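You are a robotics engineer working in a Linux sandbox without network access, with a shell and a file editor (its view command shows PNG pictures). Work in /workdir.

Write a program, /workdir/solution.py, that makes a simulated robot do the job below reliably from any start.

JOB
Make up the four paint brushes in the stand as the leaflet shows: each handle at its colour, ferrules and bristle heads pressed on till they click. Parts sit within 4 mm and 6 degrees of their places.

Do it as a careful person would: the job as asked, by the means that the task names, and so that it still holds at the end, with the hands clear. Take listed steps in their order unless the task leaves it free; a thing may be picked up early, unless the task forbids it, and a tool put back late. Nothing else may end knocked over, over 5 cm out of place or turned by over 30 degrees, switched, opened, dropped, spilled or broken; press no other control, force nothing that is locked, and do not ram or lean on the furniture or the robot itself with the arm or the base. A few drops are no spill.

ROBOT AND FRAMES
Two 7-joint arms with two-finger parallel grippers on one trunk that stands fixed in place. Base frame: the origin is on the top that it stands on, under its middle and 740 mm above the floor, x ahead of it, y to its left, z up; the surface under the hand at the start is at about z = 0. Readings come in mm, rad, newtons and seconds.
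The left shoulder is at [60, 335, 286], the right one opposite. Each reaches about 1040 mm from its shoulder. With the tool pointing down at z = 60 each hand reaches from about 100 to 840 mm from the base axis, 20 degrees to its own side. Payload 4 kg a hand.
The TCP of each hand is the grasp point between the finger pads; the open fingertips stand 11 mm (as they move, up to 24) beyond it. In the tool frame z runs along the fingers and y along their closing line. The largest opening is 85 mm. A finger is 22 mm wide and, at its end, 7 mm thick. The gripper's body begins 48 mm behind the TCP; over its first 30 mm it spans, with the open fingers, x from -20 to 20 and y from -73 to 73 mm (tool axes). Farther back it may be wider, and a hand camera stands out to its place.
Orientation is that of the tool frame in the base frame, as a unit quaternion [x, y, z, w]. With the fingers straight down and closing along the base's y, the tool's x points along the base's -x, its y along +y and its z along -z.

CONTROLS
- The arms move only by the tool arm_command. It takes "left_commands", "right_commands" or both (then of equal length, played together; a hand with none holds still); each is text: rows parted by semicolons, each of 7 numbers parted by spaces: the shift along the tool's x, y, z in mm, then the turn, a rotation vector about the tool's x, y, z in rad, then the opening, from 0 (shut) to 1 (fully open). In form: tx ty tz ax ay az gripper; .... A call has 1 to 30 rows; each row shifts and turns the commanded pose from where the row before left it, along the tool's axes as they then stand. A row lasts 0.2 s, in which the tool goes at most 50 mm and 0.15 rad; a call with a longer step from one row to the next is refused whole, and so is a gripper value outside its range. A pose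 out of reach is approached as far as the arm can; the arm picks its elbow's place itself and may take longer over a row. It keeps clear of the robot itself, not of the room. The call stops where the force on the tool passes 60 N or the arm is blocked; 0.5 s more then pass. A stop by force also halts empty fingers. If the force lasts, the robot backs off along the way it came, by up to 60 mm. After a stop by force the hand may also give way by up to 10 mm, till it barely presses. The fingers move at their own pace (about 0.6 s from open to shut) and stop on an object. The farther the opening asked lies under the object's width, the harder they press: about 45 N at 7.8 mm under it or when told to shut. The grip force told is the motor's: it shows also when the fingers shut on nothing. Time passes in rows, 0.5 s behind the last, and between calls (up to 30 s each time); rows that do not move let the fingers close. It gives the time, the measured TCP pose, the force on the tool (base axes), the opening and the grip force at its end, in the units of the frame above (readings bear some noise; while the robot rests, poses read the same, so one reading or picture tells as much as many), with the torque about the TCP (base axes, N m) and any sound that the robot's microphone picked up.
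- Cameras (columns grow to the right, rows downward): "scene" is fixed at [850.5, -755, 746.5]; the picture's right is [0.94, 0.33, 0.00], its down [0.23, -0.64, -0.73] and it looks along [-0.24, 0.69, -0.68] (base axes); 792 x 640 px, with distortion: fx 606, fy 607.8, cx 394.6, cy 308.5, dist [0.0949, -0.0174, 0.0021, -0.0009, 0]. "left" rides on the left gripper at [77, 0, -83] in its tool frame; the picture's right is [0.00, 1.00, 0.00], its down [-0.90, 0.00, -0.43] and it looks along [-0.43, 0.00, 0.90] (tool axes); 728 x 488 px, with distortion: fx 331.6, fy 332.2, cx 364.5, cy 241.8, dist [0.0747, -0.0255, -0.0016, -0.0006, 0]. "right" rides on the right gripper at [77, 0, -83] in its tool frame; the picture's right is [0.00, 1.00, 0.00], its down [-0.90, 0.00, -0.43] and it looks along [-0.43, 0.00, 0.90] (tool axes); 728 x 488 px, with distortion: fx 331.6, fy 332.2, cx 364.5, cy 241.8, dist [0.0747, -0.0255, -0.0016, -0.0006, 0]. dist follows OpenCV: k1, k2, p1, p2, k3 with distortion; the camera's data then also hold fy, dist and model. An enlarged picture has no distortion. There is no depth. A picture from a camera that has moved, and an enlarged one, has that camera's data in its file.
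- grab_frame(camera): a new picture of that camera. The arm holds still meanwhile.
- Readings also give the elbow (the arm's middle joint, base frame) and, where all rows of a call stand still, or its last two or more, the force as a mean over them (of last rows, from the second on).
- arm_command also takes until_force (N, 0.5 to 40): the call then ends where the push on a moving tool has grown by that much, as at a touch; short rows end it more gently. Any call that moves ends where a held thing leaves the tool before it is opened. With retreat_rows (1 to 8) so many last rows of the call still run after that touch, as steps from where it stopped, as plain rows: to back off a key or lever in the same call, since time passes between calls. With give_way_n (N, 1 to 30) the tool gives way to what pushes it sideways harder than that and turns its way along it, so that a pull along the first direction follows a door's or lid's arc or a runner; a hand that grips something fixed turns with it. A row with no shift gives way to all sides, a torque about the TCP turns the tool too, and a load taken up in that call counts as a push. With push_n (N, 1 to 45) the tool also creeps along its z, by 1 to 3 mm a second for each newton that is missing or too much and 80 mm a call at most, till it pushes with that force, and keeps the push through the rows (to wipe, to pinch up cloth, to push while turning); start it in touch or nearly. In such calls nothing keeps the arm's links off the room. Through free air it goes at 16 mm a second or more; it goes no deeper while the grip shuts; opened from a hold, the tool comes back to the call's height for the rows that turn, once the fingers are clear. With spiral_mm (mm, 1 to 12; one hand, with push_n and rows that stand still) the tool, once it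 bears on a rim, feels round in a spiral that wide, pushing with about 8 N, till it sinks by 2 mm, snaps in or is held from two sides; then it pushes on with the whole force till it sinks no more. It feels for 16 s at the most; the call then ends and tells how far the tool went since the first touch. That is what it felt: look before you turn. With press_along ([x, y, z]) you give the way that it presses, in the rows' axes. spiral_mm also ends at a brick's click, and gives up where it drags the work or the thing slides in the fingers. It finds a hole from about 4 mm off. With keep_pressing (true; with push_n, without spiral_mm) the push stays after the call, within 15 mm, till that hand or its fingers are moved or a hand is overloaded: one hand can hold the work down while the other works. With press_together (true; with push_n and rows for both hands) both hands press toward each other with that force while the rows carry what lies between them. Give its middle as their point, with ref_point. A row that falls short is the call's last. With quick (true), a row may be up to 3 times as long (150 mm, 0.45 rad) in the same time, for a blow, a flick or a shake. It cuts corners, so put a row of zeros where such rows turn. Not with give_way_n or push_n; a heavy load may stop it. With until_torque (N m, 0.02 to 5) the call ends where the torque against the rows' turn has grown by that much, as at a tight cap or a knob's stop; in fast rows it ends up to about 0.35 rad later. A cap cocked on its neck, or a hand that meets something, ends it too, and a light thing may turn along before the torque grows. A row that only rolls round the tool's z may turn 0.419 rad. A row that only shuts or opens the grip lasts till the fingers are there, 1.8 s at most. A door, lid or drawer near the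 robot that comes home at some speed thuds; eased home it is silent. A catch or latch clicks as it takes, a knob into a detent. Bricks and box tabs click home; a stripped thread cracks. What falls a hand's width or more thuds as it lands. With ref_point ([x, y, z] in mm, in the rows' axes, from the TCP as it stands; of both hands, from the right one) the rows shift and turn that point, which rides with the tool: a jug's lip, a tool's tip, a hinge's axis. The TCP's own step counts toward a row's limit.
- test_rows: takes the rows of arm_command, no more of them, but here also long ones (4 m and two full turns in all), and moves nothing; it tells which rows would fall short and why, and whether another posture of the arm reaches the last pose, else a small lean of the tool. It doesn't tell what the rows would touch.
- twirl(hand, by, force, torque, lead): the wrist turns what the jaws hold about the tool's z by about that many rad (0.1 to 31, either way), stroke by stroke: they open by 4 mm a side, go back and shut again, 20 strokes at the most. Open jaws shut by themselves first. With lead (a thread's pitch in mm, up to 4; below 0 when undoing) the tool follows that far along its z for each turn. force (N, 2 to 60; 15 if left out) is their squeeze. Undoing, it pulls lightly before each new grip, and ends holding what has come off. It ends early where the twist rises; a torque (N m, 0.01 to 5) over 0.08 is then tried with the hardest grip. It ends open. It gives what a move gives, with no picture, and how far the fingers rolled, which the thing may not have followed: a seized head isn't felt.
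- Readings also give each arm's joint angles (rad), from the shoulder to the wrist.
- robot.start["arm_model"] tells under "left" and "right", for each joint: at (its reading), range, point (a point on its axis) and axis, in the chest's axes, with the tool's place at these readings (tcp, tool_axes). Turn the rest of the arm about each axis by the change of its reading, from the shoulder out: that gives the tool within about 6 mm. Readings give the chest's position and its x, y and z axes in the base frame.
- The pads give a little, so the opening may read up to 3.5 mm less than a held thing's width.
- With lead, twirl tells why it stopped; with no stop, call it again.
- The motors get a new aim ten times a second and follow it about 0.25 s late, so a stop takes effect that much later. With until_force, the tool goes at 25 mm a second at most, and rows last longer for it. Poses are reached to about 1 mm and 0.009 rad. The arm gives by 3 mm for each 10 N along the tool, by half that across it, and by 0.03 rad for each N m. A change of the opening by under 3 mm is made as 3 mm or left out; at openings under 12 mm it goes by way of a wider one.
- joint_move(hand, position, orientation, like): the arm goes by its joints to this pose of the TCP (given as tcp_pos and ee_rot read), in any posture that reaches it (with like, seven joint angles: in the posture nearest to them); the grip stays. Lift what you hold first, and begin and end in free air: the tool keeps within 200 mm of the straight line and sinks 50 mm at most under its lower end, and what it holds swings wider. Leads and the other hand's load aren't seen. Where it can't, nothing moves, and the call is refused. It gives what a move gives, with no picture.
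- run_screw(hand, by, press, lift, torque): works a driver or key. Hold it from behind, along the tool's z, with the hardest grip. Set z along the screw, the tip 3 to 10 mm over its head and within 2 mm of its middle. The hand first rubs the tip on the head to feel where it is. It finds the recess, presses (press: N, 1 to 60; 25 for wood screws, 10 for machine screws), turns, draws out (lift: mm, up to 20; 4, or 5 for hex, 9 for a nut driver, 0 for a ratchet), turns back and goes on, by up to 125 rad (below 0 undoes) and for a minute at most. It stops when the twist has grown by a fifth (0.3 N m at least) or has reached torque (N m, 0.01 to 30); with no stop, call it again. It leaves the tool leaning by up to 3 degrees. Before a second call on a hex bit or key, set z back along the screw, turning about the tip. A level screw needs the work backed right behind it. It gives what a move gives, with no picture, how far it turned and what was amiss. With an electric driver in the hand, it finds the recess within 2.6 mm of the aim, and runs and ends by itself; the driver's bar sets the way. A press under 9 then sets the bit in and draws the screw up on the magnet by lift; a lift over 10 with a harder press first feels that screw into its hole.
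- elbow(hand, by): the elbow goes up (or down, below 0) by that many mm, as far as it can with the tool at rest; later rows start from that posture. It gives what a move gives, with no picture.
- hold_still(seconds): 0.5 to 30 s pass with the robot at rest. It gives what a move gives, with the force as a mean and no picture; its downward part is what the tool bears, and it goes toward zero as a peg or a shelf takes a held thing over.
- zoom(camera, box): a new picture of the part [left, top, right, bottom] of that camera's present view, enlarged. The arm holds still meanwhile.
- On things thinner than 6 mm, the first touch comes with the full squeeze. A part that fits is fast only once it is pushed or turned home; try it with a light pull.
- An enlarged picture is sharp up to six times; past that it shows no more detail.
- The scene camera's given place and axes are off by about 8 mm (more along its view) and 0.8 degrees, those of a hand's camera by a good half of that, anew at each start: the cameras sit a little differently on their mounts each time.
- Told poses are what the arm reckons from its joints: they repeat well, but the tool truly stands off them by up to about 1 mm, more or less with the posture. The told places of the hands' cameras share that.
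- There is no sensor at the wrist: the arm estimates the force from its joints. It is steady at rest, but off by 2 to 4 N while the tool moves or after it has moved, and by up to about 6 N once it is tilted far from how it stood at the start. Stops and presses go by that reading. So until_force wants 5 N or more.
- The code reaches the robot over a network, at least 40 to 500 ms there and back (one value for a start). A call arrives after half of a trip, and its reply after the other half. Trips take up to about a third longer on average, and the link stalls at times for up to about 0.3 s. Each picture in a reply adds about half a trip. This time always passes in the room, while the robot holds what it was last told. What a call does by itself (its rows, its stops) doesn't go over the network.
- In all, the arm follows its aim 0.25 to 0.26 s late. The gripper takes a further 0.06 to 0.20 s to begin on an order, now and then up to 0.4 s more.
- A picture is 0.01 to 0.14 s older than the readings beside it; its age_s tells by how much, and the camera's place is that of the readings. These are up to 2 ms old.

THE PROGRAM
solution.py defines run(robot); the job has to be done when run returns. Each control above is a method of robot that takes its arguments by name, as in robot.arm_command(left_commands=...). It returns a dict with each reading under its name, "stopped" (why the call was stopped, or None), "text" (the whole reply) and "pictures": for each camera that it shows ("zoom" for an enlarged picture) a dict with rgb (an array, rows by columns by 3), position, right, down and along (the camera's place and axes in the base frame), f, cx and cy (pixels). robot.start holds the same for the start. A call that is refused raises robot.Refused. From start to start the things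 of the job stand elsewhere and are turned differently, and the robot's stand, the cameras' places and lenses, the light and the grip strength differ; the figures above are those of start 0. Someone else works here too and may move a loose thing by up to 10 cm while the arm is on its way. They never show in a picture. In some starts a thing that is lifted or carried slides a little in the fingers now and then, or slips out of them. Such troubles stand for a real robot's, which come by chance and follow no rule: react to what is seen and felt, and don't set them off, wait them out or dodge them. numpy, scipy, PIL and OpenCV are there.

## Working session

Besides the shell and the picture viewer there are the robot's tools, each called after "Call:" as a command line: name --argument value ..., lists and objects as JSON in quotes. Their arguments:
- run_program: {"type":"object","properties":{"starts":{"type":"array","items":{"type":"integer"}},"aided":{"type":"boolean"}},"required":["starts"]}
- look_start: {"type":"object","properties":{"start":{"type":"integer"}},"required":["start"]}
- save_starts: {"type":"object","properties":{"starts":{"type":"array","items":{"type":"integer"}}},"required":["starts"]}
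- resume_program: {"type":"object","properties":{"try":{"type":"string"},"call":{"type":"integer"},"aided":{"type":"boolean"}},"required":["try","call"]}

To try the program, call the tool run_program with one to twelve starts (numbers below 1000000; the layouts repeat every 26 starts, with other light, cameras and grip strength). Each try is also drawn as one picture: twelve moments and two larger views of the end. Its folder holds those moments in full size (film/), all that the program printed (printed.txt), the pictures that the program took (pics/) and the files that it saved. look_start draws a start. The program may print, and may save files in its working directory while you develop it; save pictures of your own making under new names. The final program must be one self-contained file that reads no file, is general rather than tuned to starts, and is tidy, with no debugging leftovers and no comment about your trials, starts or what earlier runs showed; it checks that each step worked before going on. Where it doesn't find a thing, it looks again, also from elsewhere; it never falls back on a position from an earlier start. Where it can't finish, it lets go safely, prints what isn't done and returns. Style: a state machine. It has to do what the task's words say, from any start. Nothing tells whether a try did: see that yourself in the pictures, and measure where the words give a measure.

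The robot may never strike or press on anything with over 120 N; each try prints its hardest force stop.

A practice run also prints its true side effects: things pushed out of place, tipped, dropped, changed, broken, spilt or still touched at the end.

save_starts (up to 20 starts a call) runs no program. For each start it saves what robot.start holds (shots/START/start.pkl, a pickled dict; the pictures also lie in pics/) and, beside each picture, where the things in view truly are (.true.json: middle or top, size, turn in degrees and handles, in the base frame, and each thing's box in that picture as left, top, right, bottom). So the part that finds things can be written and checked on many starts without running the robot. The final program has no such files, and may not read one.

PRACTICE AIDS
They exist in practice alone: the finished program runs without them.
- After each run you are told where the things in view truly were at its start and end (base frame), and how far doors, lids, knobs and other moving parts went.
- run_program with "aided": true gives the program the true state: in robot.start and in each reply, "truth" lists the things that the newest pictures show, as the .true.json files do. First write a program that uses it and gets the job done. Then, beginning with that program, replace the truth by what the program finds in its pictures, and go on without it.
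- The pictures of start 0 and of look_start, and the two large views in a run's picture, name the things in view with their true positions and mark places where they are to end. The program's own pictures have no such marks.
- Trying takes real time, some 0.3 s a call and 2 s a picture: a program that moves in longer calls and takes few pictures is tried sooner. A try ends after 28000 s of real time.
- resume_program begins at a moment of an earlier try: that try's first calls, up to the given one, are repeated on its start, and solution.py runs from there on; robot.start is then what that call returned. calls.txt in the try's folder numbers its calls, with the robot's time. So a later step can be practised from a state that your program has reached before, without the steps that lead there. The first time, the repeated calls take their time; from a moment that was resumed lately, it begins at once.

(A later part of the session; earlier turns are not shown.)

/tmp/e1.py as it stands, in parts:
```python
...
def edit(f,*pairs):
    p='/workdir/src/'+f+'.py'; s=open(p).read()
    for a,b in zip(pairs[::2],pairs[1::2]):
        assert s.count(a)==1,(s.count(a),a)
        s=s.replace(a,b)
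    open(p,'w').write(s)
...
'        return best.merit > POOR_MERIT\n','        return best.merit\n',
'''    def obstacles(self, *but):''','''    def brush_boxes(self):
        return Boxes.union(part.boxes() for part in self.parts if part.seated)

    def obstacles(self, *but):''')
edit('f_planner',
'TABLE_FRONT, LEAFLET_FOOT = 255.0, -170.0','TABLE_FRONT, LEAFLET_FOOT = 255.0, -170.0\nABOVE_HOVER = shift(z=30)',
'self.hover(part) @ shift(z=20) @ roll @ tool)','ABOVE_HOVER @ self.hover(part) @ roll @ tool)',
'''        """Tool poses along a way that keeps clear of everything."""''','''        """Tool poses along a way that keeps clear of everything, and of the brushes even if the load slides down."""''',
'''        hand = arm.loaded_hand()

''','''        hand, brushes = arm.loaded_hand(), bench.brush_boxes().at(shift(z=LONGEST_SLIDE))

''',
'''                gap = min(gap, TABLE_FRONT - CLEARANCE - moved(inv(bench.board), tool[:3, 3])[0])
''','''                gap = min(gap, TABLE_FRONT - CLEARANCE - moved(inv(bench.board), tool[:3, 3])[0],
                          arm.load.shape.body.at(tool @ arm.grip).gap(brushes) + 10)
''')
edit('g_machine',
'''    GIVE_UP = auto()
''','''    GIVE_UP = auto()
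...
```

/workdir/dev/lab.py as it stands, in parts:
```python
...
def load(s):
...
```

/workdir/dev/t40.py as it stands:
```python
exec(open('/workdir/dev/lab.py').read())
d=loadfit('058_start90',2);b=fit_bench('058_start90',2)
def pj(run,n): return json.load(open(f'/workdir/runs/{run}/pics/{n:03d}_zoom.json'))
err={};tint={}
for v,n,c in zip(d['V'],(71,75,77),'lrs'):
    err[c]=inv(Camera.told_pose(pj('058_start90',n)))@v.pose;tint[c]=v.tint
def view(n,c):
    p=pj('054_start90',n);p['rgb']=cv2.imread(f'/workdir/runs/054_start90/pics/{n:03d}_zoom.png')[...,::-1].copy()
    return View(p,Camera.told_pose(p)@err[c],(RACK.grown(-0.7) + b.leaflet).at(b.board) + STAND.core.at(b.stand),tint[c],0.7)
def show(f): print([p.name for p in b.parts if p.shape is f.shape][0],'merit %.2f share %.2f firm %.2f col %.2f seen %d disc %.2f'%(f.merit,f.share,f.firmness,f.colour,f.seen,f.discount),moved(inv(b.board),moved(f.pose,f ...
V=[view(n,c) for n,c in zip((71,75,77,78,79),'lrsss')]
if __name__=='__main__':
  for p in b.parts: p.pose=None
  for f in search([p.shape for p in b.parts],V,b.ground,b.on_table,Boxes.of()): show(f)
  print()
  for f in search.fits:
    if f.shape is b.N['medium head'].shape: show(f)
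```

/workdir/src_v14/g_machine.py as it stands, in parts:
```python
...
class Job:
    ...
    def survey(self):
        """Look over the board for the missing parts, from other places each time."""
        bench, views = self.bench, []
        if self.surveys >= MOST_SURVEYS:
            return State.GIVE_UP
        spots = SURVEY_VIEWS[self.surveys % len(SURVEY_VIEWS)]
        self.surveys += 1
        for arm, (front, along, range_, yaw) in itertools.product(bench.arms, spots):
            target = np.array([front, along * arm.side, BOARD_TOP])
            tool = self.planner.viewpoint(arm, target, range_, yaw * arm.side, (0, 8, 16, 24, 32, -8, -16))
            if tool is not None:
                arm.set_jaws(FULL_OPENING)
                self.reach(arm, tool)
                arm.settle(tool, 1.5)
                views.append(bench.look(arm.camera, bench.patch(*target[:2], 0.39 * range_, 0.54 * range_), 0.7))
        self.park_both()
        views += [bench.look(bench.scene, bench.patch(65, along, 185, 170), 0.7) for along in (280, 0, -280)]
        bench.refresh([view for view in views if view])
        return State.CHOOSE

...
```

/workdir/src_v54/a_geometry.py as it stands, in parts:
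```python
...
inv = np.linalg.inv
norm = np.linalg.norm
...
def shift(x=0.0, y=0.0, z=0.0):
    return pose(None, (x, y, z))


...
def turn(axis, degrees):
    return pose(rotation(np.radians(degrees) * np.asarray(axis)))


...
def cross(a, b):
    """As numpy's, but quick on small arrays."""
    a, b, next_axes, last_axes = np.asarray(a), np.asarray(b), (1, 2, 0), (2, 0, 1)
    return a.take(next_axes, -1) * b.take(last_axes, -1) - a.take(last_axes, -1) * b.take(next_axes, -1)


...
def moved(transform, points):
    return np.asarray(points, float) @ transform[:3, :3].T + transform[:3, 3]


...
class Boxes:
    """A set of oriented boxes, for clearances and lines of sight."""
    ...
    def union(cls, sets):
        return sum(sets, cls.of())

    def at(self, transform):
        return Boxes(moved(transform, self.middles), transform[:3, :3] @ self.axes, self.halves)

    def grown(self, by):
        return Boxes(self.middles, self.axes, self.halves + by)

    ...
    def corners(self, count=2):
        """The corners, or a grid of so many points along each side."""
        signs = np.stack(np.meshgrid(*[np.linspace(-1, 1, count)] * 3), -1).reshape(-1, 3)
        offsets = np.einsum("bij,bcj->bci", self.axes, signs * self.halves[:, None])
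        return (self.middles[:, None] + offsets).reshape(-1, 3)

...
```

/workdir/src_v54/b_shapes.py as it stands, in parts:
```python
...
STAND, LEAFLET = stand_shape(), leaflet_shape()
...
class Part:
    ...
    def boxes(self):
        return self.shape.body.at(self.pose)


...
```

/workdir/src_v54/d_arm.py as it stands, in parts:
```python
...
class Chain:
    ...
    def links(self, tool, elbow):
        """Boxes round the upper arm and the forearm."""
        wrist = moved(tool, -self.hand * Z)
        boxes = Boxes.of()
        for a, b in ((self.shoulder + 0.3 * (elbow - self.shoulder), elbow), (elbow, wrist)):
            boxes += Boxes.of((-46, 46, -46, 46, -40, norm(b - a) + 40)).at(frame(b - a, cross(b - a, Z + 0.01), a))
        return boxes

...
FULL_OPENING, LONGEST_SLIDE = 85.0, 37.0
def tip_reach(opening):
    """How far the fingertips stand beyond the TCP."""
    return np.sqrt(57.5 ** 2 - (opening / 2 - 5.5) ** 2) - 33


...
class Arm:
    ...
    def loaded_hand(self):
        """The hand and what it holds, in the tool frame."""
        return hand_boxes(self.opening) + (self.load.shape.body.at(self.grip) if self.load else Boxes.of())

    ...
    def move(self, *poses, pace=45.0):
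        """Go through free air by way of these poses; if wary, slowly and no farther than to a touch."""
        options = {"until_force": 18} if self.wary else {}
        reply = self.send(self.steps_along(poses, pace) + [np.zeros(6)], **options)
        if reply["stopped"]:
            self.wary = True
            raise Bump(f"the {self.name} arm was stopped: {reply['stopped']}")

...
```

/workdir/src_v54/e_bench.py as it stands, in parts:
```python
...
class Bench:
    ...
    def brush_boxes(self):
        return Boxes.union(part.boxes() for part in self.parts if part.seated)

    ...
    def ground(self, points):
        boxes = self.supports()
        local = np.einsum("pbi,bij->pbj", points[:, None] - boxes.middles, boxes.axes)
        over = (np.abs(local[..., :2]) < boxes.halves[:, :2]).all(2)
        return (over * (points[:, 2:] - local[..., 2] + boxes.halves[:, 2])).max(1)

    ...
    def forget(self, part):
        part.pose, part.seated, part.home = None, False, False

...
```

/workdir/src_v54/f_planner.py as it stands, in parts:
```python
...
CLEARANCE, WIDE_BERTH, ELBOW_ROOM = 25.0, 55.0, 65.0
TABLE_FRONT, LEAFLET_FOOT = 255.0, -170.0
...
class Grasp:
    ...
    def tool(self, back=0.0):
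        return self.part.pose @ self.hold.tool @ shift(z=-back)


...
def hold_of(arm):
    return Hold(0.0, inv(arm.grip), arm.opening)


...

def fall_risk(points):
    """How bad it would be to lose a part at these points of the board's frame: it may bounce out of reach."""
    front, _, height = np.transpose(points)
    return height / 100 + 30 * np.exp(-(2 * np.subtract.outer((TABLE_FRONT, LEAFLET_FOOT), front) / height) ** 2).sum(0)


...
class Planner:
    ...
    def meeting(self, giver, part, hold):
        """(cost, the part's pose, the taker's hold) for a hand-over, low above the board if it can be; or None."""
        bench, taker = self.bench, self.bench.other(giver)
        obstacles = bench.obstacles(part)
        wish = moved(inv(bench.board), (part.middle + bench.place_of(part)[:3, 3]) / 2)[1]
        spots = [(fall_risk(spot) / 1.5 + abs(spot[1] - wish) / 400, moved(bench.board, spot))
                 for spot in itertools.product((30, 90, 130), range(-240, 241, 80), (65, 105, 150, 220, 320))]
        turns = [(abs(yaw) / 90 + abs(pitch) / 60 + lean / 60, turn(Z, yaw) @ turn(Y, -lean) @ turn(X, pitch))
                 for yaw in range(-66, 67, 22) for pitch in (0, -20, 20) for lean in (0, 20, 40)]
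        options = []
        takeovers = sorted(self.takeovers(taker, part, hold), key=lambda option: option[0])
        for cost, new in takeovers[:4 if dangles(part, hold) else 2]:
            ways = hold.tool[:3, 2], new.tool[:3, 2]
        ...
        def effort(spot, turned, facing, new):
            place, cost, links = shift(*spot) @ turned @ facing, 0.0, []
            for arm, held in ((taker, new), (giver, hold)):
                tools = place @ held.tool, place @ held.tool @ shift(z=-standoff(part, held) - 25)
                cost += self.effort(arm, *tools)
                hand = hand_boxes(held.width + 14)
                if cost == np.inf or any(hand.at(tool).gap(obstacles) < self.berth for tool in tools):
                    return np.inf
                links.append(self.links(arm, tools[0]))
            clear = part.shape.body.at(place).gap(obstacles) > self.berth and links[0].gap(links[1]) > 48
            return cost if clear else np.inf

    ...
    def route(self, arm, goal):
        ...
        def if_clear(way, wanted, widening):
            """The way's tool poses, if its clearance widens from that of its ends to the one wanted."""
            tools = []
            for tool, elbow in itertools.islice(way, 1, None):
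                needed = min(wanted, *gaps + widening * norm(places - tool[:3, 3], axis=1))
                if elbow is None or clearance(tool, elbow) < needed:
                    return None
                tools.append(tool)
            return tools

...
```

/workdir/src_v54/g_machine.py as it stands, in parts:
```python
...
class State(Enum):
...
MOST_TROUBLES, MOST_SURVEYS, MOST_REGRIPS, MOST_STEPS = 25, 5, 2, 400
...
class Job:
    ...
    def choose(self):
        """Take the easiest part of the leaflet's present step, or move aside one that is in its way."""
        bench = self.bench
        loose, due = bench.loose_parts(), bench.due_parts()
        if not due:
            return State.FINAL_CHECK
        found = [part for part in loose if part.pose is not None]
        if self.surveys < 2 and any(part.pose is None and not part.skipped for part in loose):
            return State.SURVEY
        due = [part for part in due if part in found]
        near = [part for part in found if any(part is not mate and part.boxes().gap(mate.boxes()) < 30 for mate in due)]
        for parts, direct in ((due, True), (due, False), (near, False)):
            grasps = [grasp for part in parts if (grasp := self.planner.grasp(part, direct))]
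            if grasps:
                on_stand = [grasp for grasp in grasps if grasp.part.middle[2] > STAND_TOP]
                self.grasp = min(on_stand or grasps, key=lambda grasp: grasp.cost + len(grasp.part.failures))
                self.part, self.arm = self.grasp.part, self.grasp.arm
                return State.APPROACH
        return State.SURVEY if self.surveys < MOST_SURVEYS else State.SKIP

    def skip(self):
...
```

```bash
cd /workdir && cat dev/hooks.py
```

```text
# ---- development hooks
import time, pickle, builtins, os, resource
cv2.setNumThreads(1)
np.set_printoptions(precision=1, suppress=True, linewidth=200)
class DEV: log=None; truth={}; n=0; t0=time.time(); clock=0; job=None; calls=0; pics=0
def dev_log(*a):
    if DEV.log is None: DEV.log=open('log.txt','w')
    builtins.print(*[('%.2f'%x if isinstance(x,float) else x) for x in a], file=DEV.log, flush=True)
def print(*a):
    dev_log('!!!', *a); builtins.print(*a)
def dev_state(job, state):
    DEV.job=job
    dev_log('==', state.name, job.part and job.part.name, job.arm and job.arm.name, 'real %d cpu %d clock %d call %d rss %d'%(time.time()-DEV.t0, time.process_time(), DEV.clock, DEV.calls, resource.getrusage(0).ru_maxrss/1024))
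def dev_reply(arm, r):
    DEV.clock=r.get('clock',0); DEV.calls+=r is not arm.robot.start
    extra=[l[:170] for l in r['text'].split('\n') if l and not l.startswith(('left_','right_','chest','clock')) and 'joints allow' not in l and 'as much as was asked' not in l and not l.startswith('stops so far')]
    with open('trace.txt','a') as f: builtins.print(DEV.calls,arm.name[0],arm.tool[:3,3],'z',np.round(arm.tool[:3,2],2).tolist(),'F',arm.force,'w',arm.opening,'q',np.round(arm.joints,2).tolist(),file=f)
    if extra and r is not arm.robot.start: dev_log('   >', arm.name[0], *extra)
def dev_picture(camera, r):
    DEV.calls+=1; DEV.pics+=1
    th=r.get('truth') or []
    for t in th: DEV.truth[t['name']]=[u for u in th if u['name']==t['name']]
def dev_draw(view,shape,T,crop=300):
    im=view.rgb[...,::-1].copy()
    e=visible_edges(shape,T,view)[0]
    a=view.project(moved(T,e['middle']-e['half']*.5))[0];b=view.project(moved(T,e['middle']+e['half']*.5))[0]
    for p,q in zip(a,b): cv2.line(im,tuple((p*16).round().astype(int)),tuple((q*16).round().astype(int)),(0,255,0),1,cv2.LINE_AA,4)
    return cv2.resize(im,(im.shape[1]*480//im.shape[0],480),interpolation=cv2.INTER_AREA)
def dev_fit(tag, part, f, views):
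    DEV.n+=1; err=''
    name=part.name if part else 'brush stand'
    c=moved(f.pose,Z*(f.shape.height/2 if part else 40))
    ts=[t for k,v in DEV.truth.items() for t in v if all(w in k for w in name.split()[-2:])]
    B=DEV.job.bench.board
    if ts:
        t=min(ts,key=lambda t:norm(c-t['centre']));err='err %s tilt %.1f/%s'%((c-t['centre'])@B[:3,:3],np.degrees(np.arccos(np.clip(f.pose[2,2],-1,1))),t.get('tilt'))
    dev_log('   fit %d'%DEV.n, tag, name, 'merit %.2f share %.2f firm %.2f col %.2f seen %d'%(f.merit,f.share,f.firmness,f.colour,f.seen), 'at',moved(inv(B),c), err, 'g%.1f'%part.grooves if part and part.kind is FERRULE else '')
    os.makedirs('fits',exist_ok=True)
    if tag!='found' and views:
        cv2.imwrite('fits/%03d_%s.jpg'%(DEV.n,tag),np.hstack([dev_draw(v,f.shape,f.pose) for v in views[:3]]))
    pickle.dump(dict(tag=tag,name=name,pose=f.pose,guess=part and part.pose,B=B,stand=DEV.job.bench.stand,truth=ts,
        arms={a.name:(a.tool,a.joints,a.opening,a.grip,a.load and a.load.name) for a in DEV.job.bench.arms},
        parts=[(p.name,p.pose,p.seated) for p in DEV.job.bench.parts],
        views=[dict(n=v.serial,f=v.f,c=v.centre,pose=v.pose,bl=(v.blockers.middles,v.blockers.axes,v.blockers.halves),tint=v.tint,doubt=v.doubt) for v in views]),open('fits/%03d.pkl'%DEV.n,'wb'))
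DROPS=0
if DROPS:
    _move=Arm.move;_rng=np.random.default_rng(int(time.time()*1e3)%100000+os.getpid());_dropped=set()
    def move(self,*poses,pace=45.0):
        if self.load and pace==32.0 and self.load.name not in _dropped and _rng.random()<DROPS:
            _dropped.add(self.load.name);steps=self.steps_along(poses,pace);k=_rng.integers(len(steps))
            self.send(steps[:k+1]);dev_log('!!! test drop',self.load.name,moved(inv(DEV.job.bench.board),self.load.middle))
            load,self.load=self.load,None;self.set_jaws(self.opening+5);self.set_jaws(0);self.load=load
            return self.send([np.zeros(6)])
        return _move(self,*poses,pace=pace)
    Arm.move=move
FAULTS=0
if FAULTS:
    _insert=Job.insert;_seen={}
    def insert(self):
        k=_seen[self.part.name]=_seen.get(self.part.name,0)+1;n=list(_seen).index(self.part.name)
        if n==0 and k==1: dev_log('!!! test handback');self.misses=6;return State.CARRY
        if n==3: dev_log('!!! test giveup');self.troubles=99;return State.CARRY
        return _insert(self)
    Job.insert=insert
FAULTS2=0
if FAULTS2:
    _insert=Job.insert;_press=Job.press;_seen={};_skipped=set();_r=np.random.default_rng(os.getpid())
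    def insert(self):
        k=_seen[self.part.name]=_seen.get(self.part.name,0)+1;n=list(_seen).index(self.part.name)
        if n in (1,5,10) and k<=3:
            e=_r.choice((-1,1))*(7 if n==1 else 3.2);dev_log('!!! test offset',e);b=self.bench;n0=[0]
            def seat_of(p): n0[0]+=1;return Bench.seat_of(b,p)@shift(0,e*(n0[0]==1),0)
            b.seat_of=seat_of
        return _insert(self)
    def press(self):
        n=list(_seen).index(self.part.name)
        if n in (6,9,12) and n not in _skipped: _skipped.add(n);dev_log('!!! test nopress',self.arm.clicked);return State.LET_GO
        return _press(self)
    Job.insert=insert;Job.press=press
NEAR=0
if NEAR:
    _carry=Job.carry;_tried=set();_q=np.random.default_rng(os.getpid())
    def carry(self):
        p,a,b=self.part,self.arm,self.bench
        if p.name not in _tried and not _tried.add(p.name) and _q.random()<NEAR*(1.6 if p.kind is HANDLE else 1):
            for _ in range(60):
                R=inv(b.board)@p.pose;R[:3,3]=0;ax=R[:3,2] if abs(R[2,2])<.7 else R[:3,0]
                T=b.board@shift(_q.choice((-1,1,1))*_q.uniform(38,62),_q.uniform(-130,130),_q.uniform(60,110))@turn(Z,_q.choice((-90,90))+_q.normal()*8-np.degrees(np.arctan2(ax[1],ax[0])))@R@shift(z=-p.shape.height/2)
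                if self.planner.effort(a,a.carrying(T))<2 and a.loaded_hand().at(a.carrying(T)).gap(b.obstacles(p))>8:
                    try: self.reach(a,a.carrying(T))
                    except NoWay: continue
                    dev_log('!!! test drop',p.name,moved(inv(b.board),p.middle))
                    a.load=None;a.set_jaws(a.opening+6);a.set_jaws(a.opening+1);a.move(shift(z=40)@a.tool);a.set_jaws(0);a.load=p;a.send([np.zeros(6)])
        return _carry(self)
    Job.carry=carry
SLIDES=0
if SLIDES:
    _take=Arm.take;_s=np.random.default_rng(os.getpid());_slid=set()
    def take(self,part,width):
        if part.name in _slid or part.seated or not is_top_hold(inv(part.pose)@self.tool) or _s.random()>SLIDES: return _take(self,part,width)
        _slid.add(part.name);over=part.kind.length-moved(inv(part.pose)@self.tool,tip_reach(width)*Z)[2]
        s=over-_s.uniform(6,max(7,over*.5));T=self.tool
        self.settle(shift(*part.pose[:3,2]*s)@T);self.set_jaws(0)
        dev_log('!!! test slide',part.name,s,self.opening)
        self.load,self.grip=part,squared(part.shape,inv(T)@part.pose)
    Arm.take=take
FAULTS3=0
if FAULTS3:
    _approach=Job.approach;_align=Job.align;_sd=Job.set_down
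    def approach(self):
        for a in self.bench.arms: a.wary=True
        return _approach(self)
    def align(self):
        if sum(p.seated for p in self.bench.parts)==5: dev_log('!!! test giveup');self.troubles=99;return State.CARRY
        return _align(self)
    def set_down(self):
        if self.given_up: dev_log('!!! test giveup again');self.troubles=99;return State.CARRY
        return _sd(self)
    Job.approach=approach;Job.align=align;Job.set_down=set_down
SWINGS=0
if SWINGS:
    _take=Arm.take;_s=np.random.default_rng(os.getpid());_slid=set()
    def take(self,part,width):
        if part.name in _slid or part.seated or not is_top_hold(inv(part.pose)@self.tool) or DEV.job.bench.other(self).load or _s.random()>SWINGS: return _take(self,part,width)
        _slid.add(part.name);T=self.tool;b=DEV.job.bench
        for k in range(20):
            a=_s.choice((-1,1))*_s.uniform(40,60);L=part.kind.length
            G=part.pose@shift(np.sign(a)*(part.width/2-9),0,L-10)@turn(Y,a)@pose((inv(part.pose)@T)[:3,:3])@shift(z=-tip_reach(width))
            if DEV.job.planner.effort(self,T,G)<3 and hand_boxes(30).at(G).gap(b.obstacles(part))>5: break
        else: return _take(self,part,width)
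        self.move(shift(z=35)@T);self.settle(G,2);self.set_jaws(0)
        dev_log('!!! test swing',part.name,a,self.opening)
        self.move(shift(z=70)@G);self.move(shift(z=110)@T)
        self.load,self.grip=part,squared(part.shape,inv(T)@part.pose)
    Arm.take=take
BERTH=0
if BERTH:
    _choose=Job.choose
    def choose(self):
        self.planner.berth=WIDE_BERTH
        return _choose(self)
    Job.choose=choose
SIGHT=0
if SIGHT:
    _verify=Job.verify;_fc=Job.final_check
    def _sight(self):
        b=self.bench;s=b.sighting(b.scene,100)
        dev_log('!!! sight',s and distance(s[2].pose,b.stand),s and (inv(b.stand)@levelled(s[2].pose))[:3,3],s and distance(levelled(s[2].pose),b.stand))
    def verify(self):
        if sum(p.seated for p in self.bench.parts)%4==1: _sight(self)
        return _verify(self)
    def final_check(self):
        self.park_both();_sight(self);return _fc(self)
    Job.verify=verify;Job.final_check=final_check
RESUME=0
if RESUME:
    _cal=Job.calibrate;_fs=Job.find_stand
    def _mark(self):
        for p in self.bench.parts:
            if p.name not in RESUME: p.pose,p.seated,p.home=self.bench.place_of(p),True,True
    def find_stand(self):
        s=_fs(self);_mark(self);return s
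    def calibrate(self):
        s=_cal(self);_mark(self);return s
    Job.find_stand=find_stand;Job.calibrate=calibrate
    def run(robot):
        for n in ('left','right','scene'): robot.start['pictures'][n]=robot.grab_frame(camera=n)['pictures'][n]
        Job(robot).run()
CUT=0
if CUT:
    _ds=dev_state
    class Cut(BaseException): pass
    def dev_state(job,state):
        _ds(job,state)
        if DEV.calls>CUT: raise Cut()
    _travel=Job.travel
    def travel(self,arm,goal):
        p=arm.chain.posture(goal);dev_log('   travel',arm.name,DEV.calls,goal[:3,3],p and np.round(p[1],2).tolist())
        pickle.dump((arm.name,goal,[(a.tool,a.joints,a.opening,a.grip,a.load and a.load.name) for a in self.bench.arms]),open('fits/t%03d.pkl'%DEV.calls,'wb')) if os.path.isdir('fits') else 0
        return _travel(self,arm,goal)
    Job.travel=travel
    def run(robot):
        try: Job(robot).run()
        except Cut: pass
FLIP=0
if FLIP:
    _travel2=Job.travel;_f=np.random.default_rng(os.getpid());_tp=Arm.take_posture
    def take_posture(self,goal,joints):
        q=self.joints;ok=_tp(self,goal,joints)
        dev_log('!!! posture',self.name,ok,np.round(q,2).tolist(),'->',np.round(self.joints,2).tolist(),distance(goal,self.tool),goal[:3,3]);return ok
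    def travel(self,arm,goal):
        if self.bench.calibrated and _f.random()<FLIP*(2 if arm.load else .6) and distance(arm.tool,goal)[0]>100 and (u:=self.planner.upright(arm)):
            q=u[1].copy();s=_f.choice((-1,1));h=q[0];q[0]=s*2.4+h/2;q[2]=s*2.4-h/2;q[1]=-.0
            try:
                self.follow_route(arm,u[0]);dev_log('!!! test flip',arm.load and arm.load.name);arm.take_posture(u[0],u[1]);arm.take_posture(arm.chain.forward(q)[0],q);q[1]=-.1;arm.take_posture(arm.chain.forward(q)[0],q)
            except NoWay: dev_log('!!! test flip noway')
        r=_travel2(self,arm,goal)
        if arm.chain.flipped(arm.joints): dev_log('!!! STILL FLIPPED',arm.joints)
        return r
    Job.travel=travel;Arm.take_posture=take_posture
```

```bash
cd /workdir && head -7 /tmp/e1.py > /tmp/e60.py && cat >> /tmp/e60.py <<'EOF'
edit('c_vision',
'''def search(shapes, views, ground, allowed, known):
''','''def sunken(found, ground):
    """Whether a fit has much of the part inside what it should rest on."""
    points = found.boxes().grown(-3).corners(4)
    return (ground(points) - points[:, 2] > 3).mean() > 0.3


def search(shapes, views, ground, allowed, known):
''',
'''        fits.append(found)
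        claims.clear()
''','''        if not sunken(found, ground):
            fits.append(found)
        claims.clear()
''')
edit('b_shapes',
'''for z in (8, 14)], X, "plug", "plug side"),''','''for z in (8, 14)], X, "plug", None),''',
'''for z in (26, 46)], X, "bristle", "bristle side")]''','''for z in (26, 46)], X, "bristle", None)]''')
EOF
python dev/t40.py > /tmp/t40_before.txt; python /tmp/e60.py && python dev/t40.py > /tmp/t40_after.txt; cat /tmp/t40_before.txt; echo ------; cat /tmp/t40_after.txt
```

```text
first twin head merit 0.86 share 0.87 firm 0.72 col 0.98 seen 984 disc 0.00 [209.27  52.2   15.31] [0.91 0.41 0.  ] [-0.41  0.91  0.  ]
red handle merit 0.83 share 0.83 firm 0.75 col 0.92 seen 741 disc 0.00 [ -1.81 345.67  17.15] [-1.   -0.    0.01] [ 0. -1. -0.]
yellow handle merit 0.79 share 0.73 firm 0.68 col 0.95 seen 1096 disc 0.00 [ -1.73 255.31  17.22] [-1. -0.  0.] [ 0. -1.  0.]
narrow ferrule merit 0.79 share 0.77 firm 0.68 col 0.91 seen 401 disc 0.00 [179.9  -32.03  17.44] [ 0.95  0.3  -0.  ] [-0.3   0.95  0.  ]
wide ferrule merit 0.78 share 0.79 firm 0.67 col 0.88 seen 402 disc 0.00 [ 131.   -244.8    17.39] [ 1.    0.01 -0.  ] [-0.01  1.    0.  ]
first twin head merit 0.76 share 0.81 firm 0.53 col 0.96 seen 628 disc 0.00 [100.68 165.41  15.27] [0.13 0.99 0.  ] [-0.99  0.13 -0.  ]
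wide head merit 0.76 share 0.79 firm 0.63 col 0.86 seen 601 disc 0.00 [149.64 191.02  43.05] [-0. -0.  1.] [-0.  1.  0.]
orange handle merit 0.76 share 0.67 firm 0.64 col 0.96 seen 1117 disc 0.00 [  -1.81 -254.71   17.3 ] [-1. -0. -0.] [ 0. -1. -0.]
medium ferrule merit 0.73 share 0.73 firm 0.52 col 0.93 seen 435 disc 0.00 [ 134.04 -132.94   17.39] [ 0.17 -0.99 -0.  ] [ 0.99  0.17 -0.  ]
narrow head merit 0.73 share 0.77 firm 0.59 col 0.82 seen 284 disc 0.00 [149.6  344.52  43.1 ] [0. 0. 1.] [ 0.  1. -0.]
double ferrule merit 0.70 share 0.71 firm 0.62 col 0.77 seen 386 disc 0.00 [ 191.17 -335.95   17.54] [0.49 0.87 0.  ] [-0.87  0.49 -0.  ]
blue handle merit 0.69 share 0.63 firm 0.45 col 0.98 seen 981 disc 0.00 [  -1.72 -360.01   17.1 ] [-1. -0. -0.] [ 0. -1.  0.]
medium head merit 0.66 share 0.78 firm 0.60 col 0.60 seen 186 disc 0.00 [  17.19 -119.47   39.26] [0.01 1.   0.  ] [-0.01 -0.    1.  ]

medium head merit 0.52 share 0.73 firm 0.39 col 0.44 seen 465 disc 0.00 [149.67 277.09  43.01] [ 0. -0.  1.] [-0. -1. -0.]
medium head merit 0.63 share 0.62 firm 0.41 col 0.87 seen 731 disc 0.00 [107.15 164.61  15.25] [0.13 0.99 0.  ] [-0.99  0.13 -0.  ]
medium head merit 0.64 share 0.70 firm 0.41 col 0.81 seen 457 disc 0.00 [148.17 275.56  52.86] [-0. -0.  1.] [-0.  1.  0.]
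medium head merit 0.55 share 0.60 firm 0.25 col 0.79 seen 1101 disc 0.00 [212.01  46.24  15.31] [0.91 0.41 0.  ] [-0.41  0.91 -0.  ]
medium head merit 0.35 share 0.29 firm 0.10 col 0.65 seen 630 disc 0.00 [ 87.48 172.11  33.69] [0.13 0.99 0.  ] [-0.  0.  1.]
medium head merit 0.55 share 0.66 firm 0.34 col 0.66 seen 444 disc 0.00 [148.57 288.32  52.93] [-0.  0.  1.] [ 0.01  1.   -0.  ]
medium head merit 0.25 share 0.30 firm 0.16 col 0.28 seen 693 disc 0.00 [ -37.93 -167.94   33.83] [-1. -0. -0.] [-0.  0.  1.]
medium head merit 0.25 share 0.36 firm 0.20 col 0.20 seen 657 disc 0.00 [ -10.35 -169.2    39.25] [-1.   -0.02  0.  ] [ 0. -0.  1.]
medium head merit 0.35 share 0.55 firm 0.39 col 0.25 seen 402 disc 0.05 [19.69 35.32 39.85] [0.15 0.07 0.99] [-0.01 -1.    0.08]
medium head merit 0.28 share 0.29 firm 0.20 col 0.35 seen 971 disc 0.00 [199.19  24.88  25.37] [ 0.92  0.4  -0.  ] [ 0.   -0.01  1.  ]
medium head merit 0.26 share 0.38 firm 0.19 col 0.21 seen 683 disc 0.00 [  -7.38 -169.06   39.23] [ 1.   -0.03 -0.  ] [ 0. -0.  1.]
medium head merit 0.32 share 0.55 firm 0.31 col 0.24 seen 518 disc 0.05 [   0.07 -155.97   38.89] [ 0.05 -0.16  0.99] [-1.   -0.04  0.04]
medium head merit 0.54 share 0.62 firm 0.29 col 0.71 seen 513 disc 0.00 [145.41 254.3   42.96] [-0. -0.  1.] [0.22 0.98 0.  ]
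medium head merit 0.55 share 0.58 firm 0.38 col 0.68 seen 453 disc 0.00 [140.01 265.54  52.96] [0. 0. 1.] [ 0.01  1.   -0.  ]
medium head merit 0.52 share 0.73 firm 0.39 col 0.44 seen 465 disc 0.00 [149.67 277.11  43.01] [ 0. -0.  1.] [-0. -1. -0.]
medium head merit 0.45 share 0.66 firm 0.37 col 0.34 seen 487 disc 0.00 [139.25 230.46  43.03] [-0. -0.  1.] [0.01 1.   0.  ]
medium head merit 0.46 share 0.68 firm 0.30 col 0.41 seen 456 disc 0.00 [148.5  261.21  52.89] [-0. -0.  1.] [ 0.01 -1.   -0.  ]
medium head merit 0.47 share 0.63 firm 0.31 col 0.47 seen 444 disc 0.00 [149.4  317.99  42.98] [0. 0. 1.] [-0. -1.  0.]
medium head merit 0.49 share 0.60 firm 0.34 col 0.52 seen 563 disc 0.00 [148.27 136.11  52.93] [-0.  0.  1.] [-0.01  1.   -0.  ]
medium head merit 0.31 share 0.42 firm 0.29 col 0.21 seen 777 disc 0.00 [159.58  17.58  54.02] [-0.03 -0.38  0.93] [-0.06  0.93  0.37]
medium head merit 0.19 share 0.25 firm 0.12 col 0.19 seen 773 disc 0.00 [137.11 -11.79  47.3 ] [ 0.02 -0.22  0.98] [-0.01  0.98  0.22]
medium head merit 0.27 share 0.40 firm 0.24 col 0.17 seen 760 disc 0.00 [138.7   10.58  51.8 ] [-0.02 -0.33  0.94] [0.   0.94 0.33]
medium head merit 0.43 share 0.57 firm 0.15 col 0.57 seen 539 disc 0.00 [149.19 121.13  49.3 ] [0.   0.28 0.96] [ 0.04  0.96 -0.28]
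medium head merit 0.44 share 0.38 firm 0.31 col 0.63 seen 605 disc 0.00 [153.75 131.83  42.98] [-0.  0.  1.] [ 0.22 -0.97  0.  ]
medium head merit 0.38 share 0.24 firm 0.17 col 0.71 seen 528 disc 0.00 [ -39.42 -125.03   39.18] [-0.28  0.96  0.  ] [ 0. -0.  1.]
medium head merit 0.34 share 0.63 firm 0.44 col 0.10 seen 419 disc 0.05 [  20.44 -135.58   40.51] [ 0.13 -0.13  0.98] [-0.04 -0.99 -0.12]
medium head merit 0.42 share 0.34 firm 0.17 col 0.74 seen 778 disc 0.00 [  26.81 -200.03   15.06] [ 0.02 -1.   -0.  ] [ 1.    0.02 -0.  ]
medium head merit 0.35 share 0.32 firm 0.20 col 0.52 seen 533 disc 0.00 [ -35.61 -142.97   39.14] [-0.24  0.97  0.  ] [ 0. -0.  1.]
medium head merit 0.40 share 0.31 firm 0.19 col 0.69 seen 836 disc 0.00 [  -0.66 -206.85   17.72] [-0.02 -1.   -0.08] [ 1.   -0.02  0.01]
medium head merit 0.30 share 0.60 firm 0.27 col 0.17 seen 381 disc 0.05 [  20.77 -111.01   41.07] [ 0.14 -0.09  0.99] [-0.02 -1.   -0.09]
medium head merit 0.39 share 0.56 firm 0.30 col 0.32 seen 480 disc 0.00 [17.63 91.28 48.47] [-0.01  0.    1.  ] [ 0.  1. -0.]
medium head merit 0.66 share 0.78 firm 0.60 col 0.60 seen 186 disc 0.00 [  17.19 -119.47   39.26] [0.01 1.   0.  ] [-0.01 -0.    1.  ]
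medium head merit 0.33 share 0.40 firm 0.25 col 0.34 seen 738 disc 0.00 [ 24.85  -7.06 104.05] [ 0.01 -0.    1.  ] [0. 1. 0.]
medium head merit 0.28 share 0.38 firm 0.26 col 0.22 seen 751 disc 0.00 [ 23.09 -17.64 103.99] [ 0. -0.  1.] [0.05 1.   0.  ]
medium head merit 0.31 share 0.41 firm 0.22 col 0.31 seen 721 disc 0.00 [ 24.41  19.19 103.95] [0.01 0.   1.  ] [-0.01  1.   -0.  ]
medium head merit 0.46 share 0.52 firm 0.29 col 0.56 seen 571 disc 0.00 [18.81 53.28 48.66] [ 0. -0.  1.] [-0.01  1.    0.  ]
medium head merit 0.31 share 0.28 firm 0.19 col 0.46 seen 783 disc 0.00 [-17.22  41.03  94.78] [-0.  1. -0.] [-0.  0.  1.]
medium head merit 0.31 share 0.42 firm 0.19 col 0.33 seen 786 disc 0.00 [  9.85  68.88 103.67] [0. 0. 1.] [ 1. -0. -0.]
medium head merit 0.54 share 0.70 firm 0.46 col 0.71 seen 376 disc 0.08 [150.67 277.52  33.22] [ 0.01 -0.13  0.99] [ 0.03 -0.99 -0.13]
medium head merit 0.53 share 0.60 firm 0.35 col 0.86 seen 731 disc 0.08 [107.17 164.47  15.48] [0.13 0.99 0.  ] [-0.99  0.13 -0.01]
medium head merit 0.59 share 0.74 firm 0.45 col 0.82 seen 379 disc 0.08 [149.63 277.04  43.01] [ 0. -0.  1.] [0. 1. 0.]
medium head merit 0.62 share 0.71 firm 0.54 col 0.86 seen 450 disc 0.08 [148.93 276.88  48.15] [-0.   -0.11  0.99] [-0.02  0.99  0.11]
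medium head merit 0.60 share 0.71 firm 0.52 col 0.80 seen 384 disc 0.08 [151.06 277.71  31.18] [ 0.01 -0.01  1.  ] [-0.01  1.    0.01]
medium head merit 0.53 share 0.56 firm 0.36 col 0.90 seen 1017 disc 0.08 [210.24  49.68  16.98] [0.93 0.35 0.06] [-0.33  0.92 -0.21]
medium head merit 0.49 share 0.74 firm 0.45 col 0.53 seen 379 disc 0.08 [149.59 276.93  43.42] [ 0. -0.  1.] [-0. -1. -0.]
medium head merit 0.39 share 0.52 firm 0.21 col 0.66 seen 504 disc 0.08 [145.94 260.95  50.79] [-0.18 -0.21  0.96] [-0.01  0.98  0.21]
medium head merit 0.53 share 0.60 firm 0.35 col 0.87 seen 730 disc 0.08 [107.16 164.6   15.35] [0.13 0.99 0.  ] [ 0.99 -0.13  0.01]
medium head merit 0.54 share 0.67 firm 0.35 col 0.85 seen 555 disc 0.08 [150.44 183.82  35.  ] [-0.01 -0.01  1.  ] [0.   1.   0.01]
medium head merit 0.49 share 0.74 firm 0.45 col 0.54 seen 379 disc 0.08 [149.61 277.01  43.26] [ 0. -0.  1.] [-0. -1. -0.]
medium head merit 0.49 share 0.74 firm 0.45 col 0.54 seen 379 disc 0.08 [149.6  277.02  43.31] [ 0. -0.  1.] [-0. -1. -0.]
medium head merit 0.59 share 0.74 firm 0.45 col 0.82 seen 379 disc 0.08 [149.63 277.11  43.06] [ 0. -0.  1.] [0. 1. 0.]
medium head merit 0.31 share 0.49 firm 0.28 col 0.39 seen 639 disc 0.08 [143.95  44.87  34.29] [-0.41  0.01  0.91] [ 0.01  1.   -0.01]
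medium head merit 0.51 share 0.54 firm 0.45 col 0.79 seen 320 disc 0.08 [147.81 291.07  29.88] [-0.15 -0.8   0.58] [ 0.2  -0.6  -0.78]
medium head merit 0.59 share 0.73 firm 0.46 col 0.83 seen 379 disc 0.08 [149.81 277.32  42.  ] [0. 0. 1.] [-0.  1. -0.]
------
first twin head merit 0.86 share 0.87 firm 0.72 col 0.98 seen 984 disc 0.00 [209.27  52.2   15.31] [0.91 0.41 0.  ] [-0.41  0.91  0.  ]
red handle merit 0.83 share 0.83 firm 0.75 col 0.92 seen 741 disc 0.00 [ -1.81 345.67  17.15] [-1.   -0.    0.01] [ 0. -1. -0.]
yellow handle merit 0.79 share 0.73 firm 0.68 col 0.95 seen 1096 disc 0.00 [ -1.73 255.31  17.22] [-1. -0.  0.] [ 0. -1.  0.]
narrow ferrule merit 0.79 share 0.77 firm 0.68 col 0.91 seen 401 disc 0.00 [179.9  -32.03  17.44] [ 0.95  0.3  -0.  ] [-0.3   0.95  0.  ]
wide ferrule merit 0.78 share 0.79 firm 0.67 col 0.88 seen 402 disc 0.00 [ 131.   -244.8    17.39] [ 1.    0.01 -0.  ] [-0.01  1.    0.  ]
first twin head merit 0.76 share 0.81 firm 0.53 col 0.96 seen 628 disc 0.00 [100.68 165.41  15.27] [0.13 0.99 0.  ] [-0.99  0.13 -0.  ]
wide head merit 0.76 share 0.79 firm 0.63 col 0.86 seen 601 disc 0.00 [149.64 191.02  43.05] [-0. -0.  1.] [-0.  1.  0.]
orange handle merit 0.76 share 0.67 firm 0.64 col 0.96 seen 1117 disc 0.00 [  -1.81 -254.71   17.3 ] [-1. -0. -0.] [ 0. -1. -0.]
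medium ferrule merit 0.73 share 0.73 firm 0.52 col 0.93 seen 435 disc 0.00 [ 134.04 -132.94   17.39] [ 0.17 -0.99 -0.  ] [ 0.99  0.17 -0.  ]
narrow head merit 0.72 share 0.79 firm 0.56 col 0.82 seen 285 disc 0.00 [149.76 344.69  43.04] [0. 0. 1.] [ 0. -1.  0.]
double ferrule merit 0.70 share 0.71 firm 0.62 col 0.77 seen 386 disc 0.00 [ 191.17 -335.95   17.54] [0.49 0.87 0.  ] [-0.87  0.49 -0.  ]
blue handle merit 0.69 share 0.63 firm 0.45 col 0.98 seen 981 disc 0.00 [  -1.72 -360.01   17.1 ] [-1. -0. -0.] [ 0. -1.  0.]
medium head merit 0.65 share 0.73 firm 0.39 col 0.82 seen 465 disc 0.00 [149.67 277.09  43.01] [ 0. -0.  1.] [-0. -1. -0.]

medium head merit 0.65 share 0.73 firm 0.39 col 0.82 seen 465 disc 0.00 [149.67 277.09  43.01] [ 0. -0.  1.] [-0. -1. -0.]
medium head merit 0.63 share 0.62 firm 0.41 col 0.87 seen 731 disc 0.00 [107.15 164.61  15.25] [0.13 0.99 0.  ] [-0.99  0.13 -0.  ]
medium head merit 0.64 share 0.70 firm 0.41 col 0.81 seen 457 disc 0.00 [148.17 275.56  52.86] [-0. -0.  1.] [-0.  1.  0.]
medium head merit 0.54 share 0.60 firm 0.25 col 0.78 seen 1101 disc 0.00 [212.03  46.21  15.31] [0.91 0.41 0.  ] [-0.41  0.91 -0.  ]
medium head merit 0.35 share 0.29 firm 0.10 col 0.65 seen 630 disc 0.00 [ 87.48 172.11  33.69] [0.13 0.99 0.  ] [-0.  0.  1.]
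medium head merit 0.55 share 0.66 firm 0.34 col 0.66 seen 444 disc 0.00 [148.57 288.32  52.93] [-0.  0.  1.] [ 0.01  1.   -0.  ]
medium head merit 0.25 share 0.30 firm 0.16 col 0.28 seen 693 disc 0.00 [ -37.93 -167.94   33.83] [-1. -0. -0.] [-0.  0.  1.]
medium head merit 0.25 share 0.36 firm 0.20 col 0.20 seen 657 disc 0.00 [ -10.35 -169.2    39.25] [-1.   -0.02  0.  ] [ 0. -0.  1.]
medium head merit 0.28 share 0.29 firm 0.20 col 0.35 seen 971 disc 0.00 [199.19  24.88  25.37] [ 0.92  0.4  -0.  ] [ 0.   -0.01  1.  ]
medium head merit 0.26 share 0.38 firm 0.19 col 0.21 seen 683 disc 0.00 [  -7.38 -169.06   39.23] [ 1.   -0.03 -0.  ] [ 0. -0.  1.]
medium head merit 0.58 share 0.64 firm 0.38 col 0.72 seen 490 disc 0.00 [145.7  272.03  43.09] [-0.  0.  1.] [-0.21 -0.98 -0.  ]
medium head merit 0.54 share 0.66 firm 0.27 col 0.69 seen 474 disc 0.00 [149.01 258.01  43.04] [0. 0. 1.] [ 0. -1.  0.]
medium head merit 0.54 share 0.62 firm 0.29 col 0.71 seen 513 disc 0.00 [145.41 254.3   42.96] [-0. -0.  1.] [0.22 0.98 0.  ]
medium head merit 0.54 share 0.55 firm 0.34 col 0.73 seen 394 disc 0.00 [145.42 332.45  43.03] [-0.  0.  1.] [-0.2  -0.98  0.  ]
medium head merit 0.45 share 0.66 firm 0.37 col 0.34 seen 487 disc 0.00 [139.25 230.46  43.03] [-0. -0.  1.] [0.01 1.   0.  ]
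medium head merit 0.55 share 0.68 firm 0.30 col 0.68 seen 462 disc 0.00 [149.56 285.12  43.03] [0. 0. 1.] [ 0.  1. -0.]
medium head merit 0.49 share 0.60 firm 0.34 col 0.52 seen 563 disc 0.00 [148.27 136.11  52.93] [-0.  0.  1.] [-0.01  1.   -0.  ]
medium head merit 0.48 share 0.38 firm 0.31 col 0.75 seen 605 disc 0.00 [153.75 131.83  42.98] [-0.  0.  1.] [ 0.22 -0.97  0.  ]
medium head merit 0.32 share 0.42 firm 0.29 col 0.23 seen 777 disc 0.00 [159.58  17.58  54.02] [-0.03 -0.38  0.93] [-0.06  0.93  0.37]
medium head merit 0.19 share 0.25 firm 0.12 col 0.21 seen 773 disc 0.00 [137.11 -11.79  47.3 ] [ 0.02 -0.22  0.98] [-0.01  0.98  0.22]
medium head merit 0.27 share 0.40 firm 0.24 col 0.18 seen 760 disc 0.00 [138.7   10.58  51.8 ] [-0.02 -0.33  0.94] [0.   0.94 0.33]
medium head merit 0.43 share 0.57 firm 0.15 col 0.57 seen 539 disc 0.00 [149.19 121.13  49.3 ] [0.   0.28 0.96] [ 0.04  0.96 -0.28]
medium head merit 0.38 share 0.24 firm 0.17 col 0.71 seen 528 disc 0.00 [ -39.42 -125.03   39.18] [-0.28  0.96  0.  ] [ 0. -0.  1.]
medium head merit 0.42 share 0.34 firm 0.17 col 0.74 seen 778 disc 0.00 [  26.81 -200.03   15.06] [ 0.02 -1.   -0.  ] [ 1.    0.02 -0.  ]
medium head merit 0.35 share 0.32 firm 0.20 col 0.52 seen 533 disc 0.00 [ -35.61 -142.97   39.14] [-0.24  0.97  0.  ] [ 0. -0.  1.]
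medium head merit 0.40 share 0.31 firm 0.19 col 0.69 seen 836 disc 0.00 [  -0.66 -206.85   17.72] [-0.02 -1.   -0.08] [ 1.   -0.02  0.01]
medium head merit 0.33 share 0.40 firm 0.25 col 0.34 seen 738 disc 0.00 [ 24.85  -7.06 104.05] [ 0.01 -0.    1.  ] [0. 1. 0.]
medium head merit 0.28 share 0.38 firm 0.26 col 0.20 seen 751 disc 0.00 [ 23.09 -17.64 103.99] [ 0. -0.  1.] [0.05 1.   0.  ]
medium head merit 0.32 share 0.41 firm 0.22 col 0.33 seen 721 disc 0.00 [ 24.41  19.19 103.95] [0.01 0.   1.  ] [-0.01  1.   -0.  ]
medium head merit 0.31 share 0.28 firm 0.19 col 0.46 seen 783 disc 0.00 [-17.22  41.03  94.78] [-0.  1. -0.] [-0.  0.  1.]
medium head merit 0.59 share 0.74 firm 0.45 col 0.82 seen 379 disc 0.08 [149.63 276.99  43.32] [ 0. -0.  1.] [ 0. -1. -0.]
medium head merit 0.53 share 0.60 firm 0.35 col 0.87 seen 731 disc 0.08 [107.18 164.54  15.39] [0.13 0.99 0.  ] [-0.99  0.13 -0.01]
medium head merit 0.60 share 0.71 firm 0.52 col 0.80 seen 383 disc 0.08 [151.06 277.84  31.02] [ 0.01 -0.01  1.  ] [ 0.01 -1.   -0.01]
medium head merit 0.57 share 0.71 firm 0.44 col 0.81 seen 380 disc 0.08 [150.04 277.33  38.79] [0.01 0.   1.  ] [-0. -1.  0.]
medium head merit 0.60 share 0.71 firm 0.52 col 0.80 seen 383 disc 0.08 [151.06 277.91  31.02] [ 0.01 -0.01  1.  ] [-0.01  1.    0.01]
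medium head merit 0.57 share 0.70 firm 0.39 col 0.86 seen 449 disc 0.08 [148.61 271.1   51.68] [-0.   -0.12  0.99] [-0.02  0.99  0.12]
medium head merit 0.46 share 0.68 firm 0.38 col 0.56 seen 352 disc 0.08 [150.08 303.11  29.32] [ 0.06 -0.31  0.95] [ 0.04 -0.95 -0.31]
medium head merit 0.53 share 0.57 firm 0.37 col 0.90 seen 1019 disc 0.08 [210.23  49.77  16.86] [0.93 0.35 0.06] [-0.33  0.92 -0.21]
medium head merit 0.56 share 0.70 firm 0.35 col 0.87 seen 543 disc 0.08 [150.6  201.3   32.13] [0.01 0.01 1.  ] [ 0.    1.   -0.01]
medium head merit 0.53 share 0.60 firm 0.35 col 0.86 seen 731 disc 0.08 [107.19 164.5   15.46] [0.13 0.99 0.  ] [-0.99  0.13 -0.01]
medium head merit 0.58 share 0.70 firm 0.46 col 0.81 seen 383 disc 0.08 [150.42 277.53  37.3 ] [0.01 0.   1.  ] [-0.01  1.   -0.  ]
medium head merit 0.45 share 0.58 firm 0.33 col 0.67 seen 542 disc 0.08 [151.02 170.65  33.21] [0.   0.03 1.  ] [ 0.02  1.   -0.03]
medium head merit 0.53 share 0.72 firm 0.35 col 0.76 seen 552 disc 0.08 [149.12 177.15  49.16] [-0.   -0.03  1.  ] [ 0.   -1.   -0.03]
medium head merit 0.60 share 0.71 firm 0.52 col 0.80 seen 384 disc 0.08 [151.09 278.    30.92] [ 0.01 -0.    1.  ] [ 0.01 -1.   -0.01]
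medium head merit 0.52 share 0.63 firm 0.31 col 0.85 seen 540 disc 0.08 [151.06 175.79  30.85] [0.01 0.17 0.99] [-0.04 -0.99  0.17]
medium head merit 0.59 share 0.74 firm 0.45 col 0.82 seen 379 disc 0.08 [149.63 277.11  43.06] [ 0. -0.  1.] [0. 1. 0.]
```

```bash
cd /workdir && head -7 /tmp/e1.py > /tmp/e61.py && cat >> /tmp/e61.py <<'EOF'
edit('g_machine',
'''        """Take the easiest part of the leaflet's present step, or move aside one that is in its way."""
''','''        """Take the easiest part of the leaflet's present step, or move aside one that is in its way.

        Parts that offer no grasp may have been seen wrongly, and are sought anew.
        """
''',
'''        return State.SURVEY if self.surveys < MOST_SURVEYS else State.SKIP
''','''        if self.surveys >= MOST_SURVEYS:
            return State.SKIP
        for part in due:
            bench.forget(part)
        return State.SURVEY
''')
edit('f_planner',
'''def fall_risk(points):
''','''def droop(part, hold, tool):
    """The room that a held part sweeps if its weight swings it down between the pads."""
    pads = shift(z=tip_reach(hold.width) - 7)
    place = inv(hold.tool @ pads)
    lever, down = moved(place, part.shape.height / 2 * Z) * (1, 0, 1), -tool[2, :3]
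    most = min(WIDEST_SWING, 2 * norm(lever))
    angle = np.clip(np.degrees(np.arctan2(cross(lever, down)[1], lever @ down)), -most, most)
    return Boxes.union(part.shape.body.at(tool @ pads @ turn(Y, angle * k / 3) @ place) for k in (1, 2, 3))


def fall_risk(points):
''',
'''ABOVE_HOVER = shift(z=30)
''','''WIDEST_SWING = 50.0
ABOVE_HOVER = shift(z=30)
''',
'''        obstacles = bench.obstacles(part)
        wish = moved(''','''        obstacles, stand = bench.obstacles(part), bench.stand_boxes()
        wish = moved(''',
'''            place, cost, links = shift(*spot) @ turned @ facing, 0.0, []
''','''            place, cost, links = shift(*spot) @ turned @ facing, 0.0, []
            if droop(part, hold, place @ hold.tool).gap(stand) < 8:
                return np.inf
''',
'''        """Tool poses along a way that keeps clear of everything, and of the brushes even if the load slides down."""
''','''        """Tool poses along a way that keeps clear of everything, and of the stand even if the load slides or swings."""
''',
'''        hand, brushes = arm.loaded_hand(), bench.brush_boxes().at(shift(z=LONGEST_SLIDE))

        def clearance(tool, elbow):
            gap = min(hand.at(tool).gap(obstacles), chain.links(tool, elbow).gap(fixtures))
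            if arm.load:
                gap = min(gap, TABLE_FRONT - CLEARANCE - moved(inv(bench.board), tool[:3, 3])[0],
                          arm.load.shape.body.at(tool @ arm.grip).gap(brushes) + 10)
            return gap
''','''        hand, stand, brushes = arm.loaded_hand(), bench.stand_boxes(), bench.brush_boxes().at(shift(z=LONGEST_SLIDE))

        def clearance(tool, elbow):
            """The gaps as things are, and with the load swung down."""
            gap = min(hand.at(tool).gap(obstacles), chain.links(tool, elbow).gap(fixtures))
            if not arm.load:
                return gap, gap
            gap = min(gap, TABLE_FRONT - CLEARANCE - moved(inv(bench.board), tool[:3, 3])[0],
                      arm.load.shape.body.at(tool @ arm.grip).gap(brushes) + 10)
            return gap, droop(arm.load, hold_of(arm), tool).gap(stand) + 5
''',
'''                needed = min(wanted, *gaps + widening * norm(places - tool[:3, 3], axis=1))
                if elbow is None or clearance(tool, elbow) < needed:
''','''                needed = (gaps + widening * norm(places - tool[:3, 3], axis=1)[:, None]).min(0, initial=wanted)
                if elbow is None or (clearance(tool, elbow) < needed).any():
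''')
edit('e_bench',
'''    def obstacles(self, *but):
''','''    def stand_boxes(self):
        """The stand with its brushes, which a light push would move."""
        return STAND.body.at(self.stand) + self.brush_boxes()

    def obstacles(self, *but):
''')
EOF
python /tmp/e61.py; ls shots | tr '\n' ' '; grep -l "truth_bench" dev/*.py; sed -n 1,60p dev/t22.py
```

```text
0 1 10 1000 1001 1002 1003 1004 1005 1006 1007 1008 1009 1010 1011 1012 1013 1014 1015 1016 1017 1018 1019 1020 1021 1022 1023 1024 1025 1026 1027 1028 1029 1030 1031 1032 1033 1034 1035 1036 1037 1038 1039 1040 1041 1042 1043 1044 1045 1046 1047 1048 1049 1050 1051 1052 1053 1054 1055 1056 1057 1058 1059 1060 1061 1062 1063 1064 1065 1066 1067 1068 1069 1070 1071 1072 1073 1074 1075 1076 1077 11 12 13 14 15 16 17 18 19 2 20 21 22 23 24 25 26 27 28 29 3 30 34 4 5 6 7 8 9 dev/lab.py
dev/t10.py
dev/t13.py
dev/t14.py
dev/t16.py
dev/t17.py
dev/t23.py
dev/t26.py
dev/t27.py
dev/t29.py
exec(open('/workdir/dev/lab.py').read())
def lv(f):
    p=json.load(open(f[:-3]+'json'));p['rgb']=cv2.imread(f)[...,::-1].copy()
    return View(p,Camera.told_pose(p),Boxes.of(),np.array([5.1,.14,.31]))
B=shift(472,72)@turn(Z,-45)
for s,ns in ((30,(75,77,78)),(34,(72,73,74))):
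    V=[lv(f'runs/018_start{s}/pics/{n:03d}_zoom.png') for n in ns];F=Fit(STAND,B)
    for reach in (30,8):
        F=fit(STAND,F.pose,V,spread(12,1),reach,STAND_TOP)
        print(s,reach,'s%.2f f%.2f c%.2f seen %d'%(F.share,F.firmness,F.colour,F.seen),st(inv(B@shift(z=70))@F.pose@shift(z=70)).round(1).tolist())
for n in (12,46,48,60,65,72):
    v=lv(f'runs/018_start34/pics/{n:03d}_zoom.png');sp=moved(B,list(itertools.product((-75,65,90),range(-200,201,20),[9])));sp=sp[v.shows(sp)]
    print(n,np.median(v.sample(v.project(sp)[0],2),0))
```

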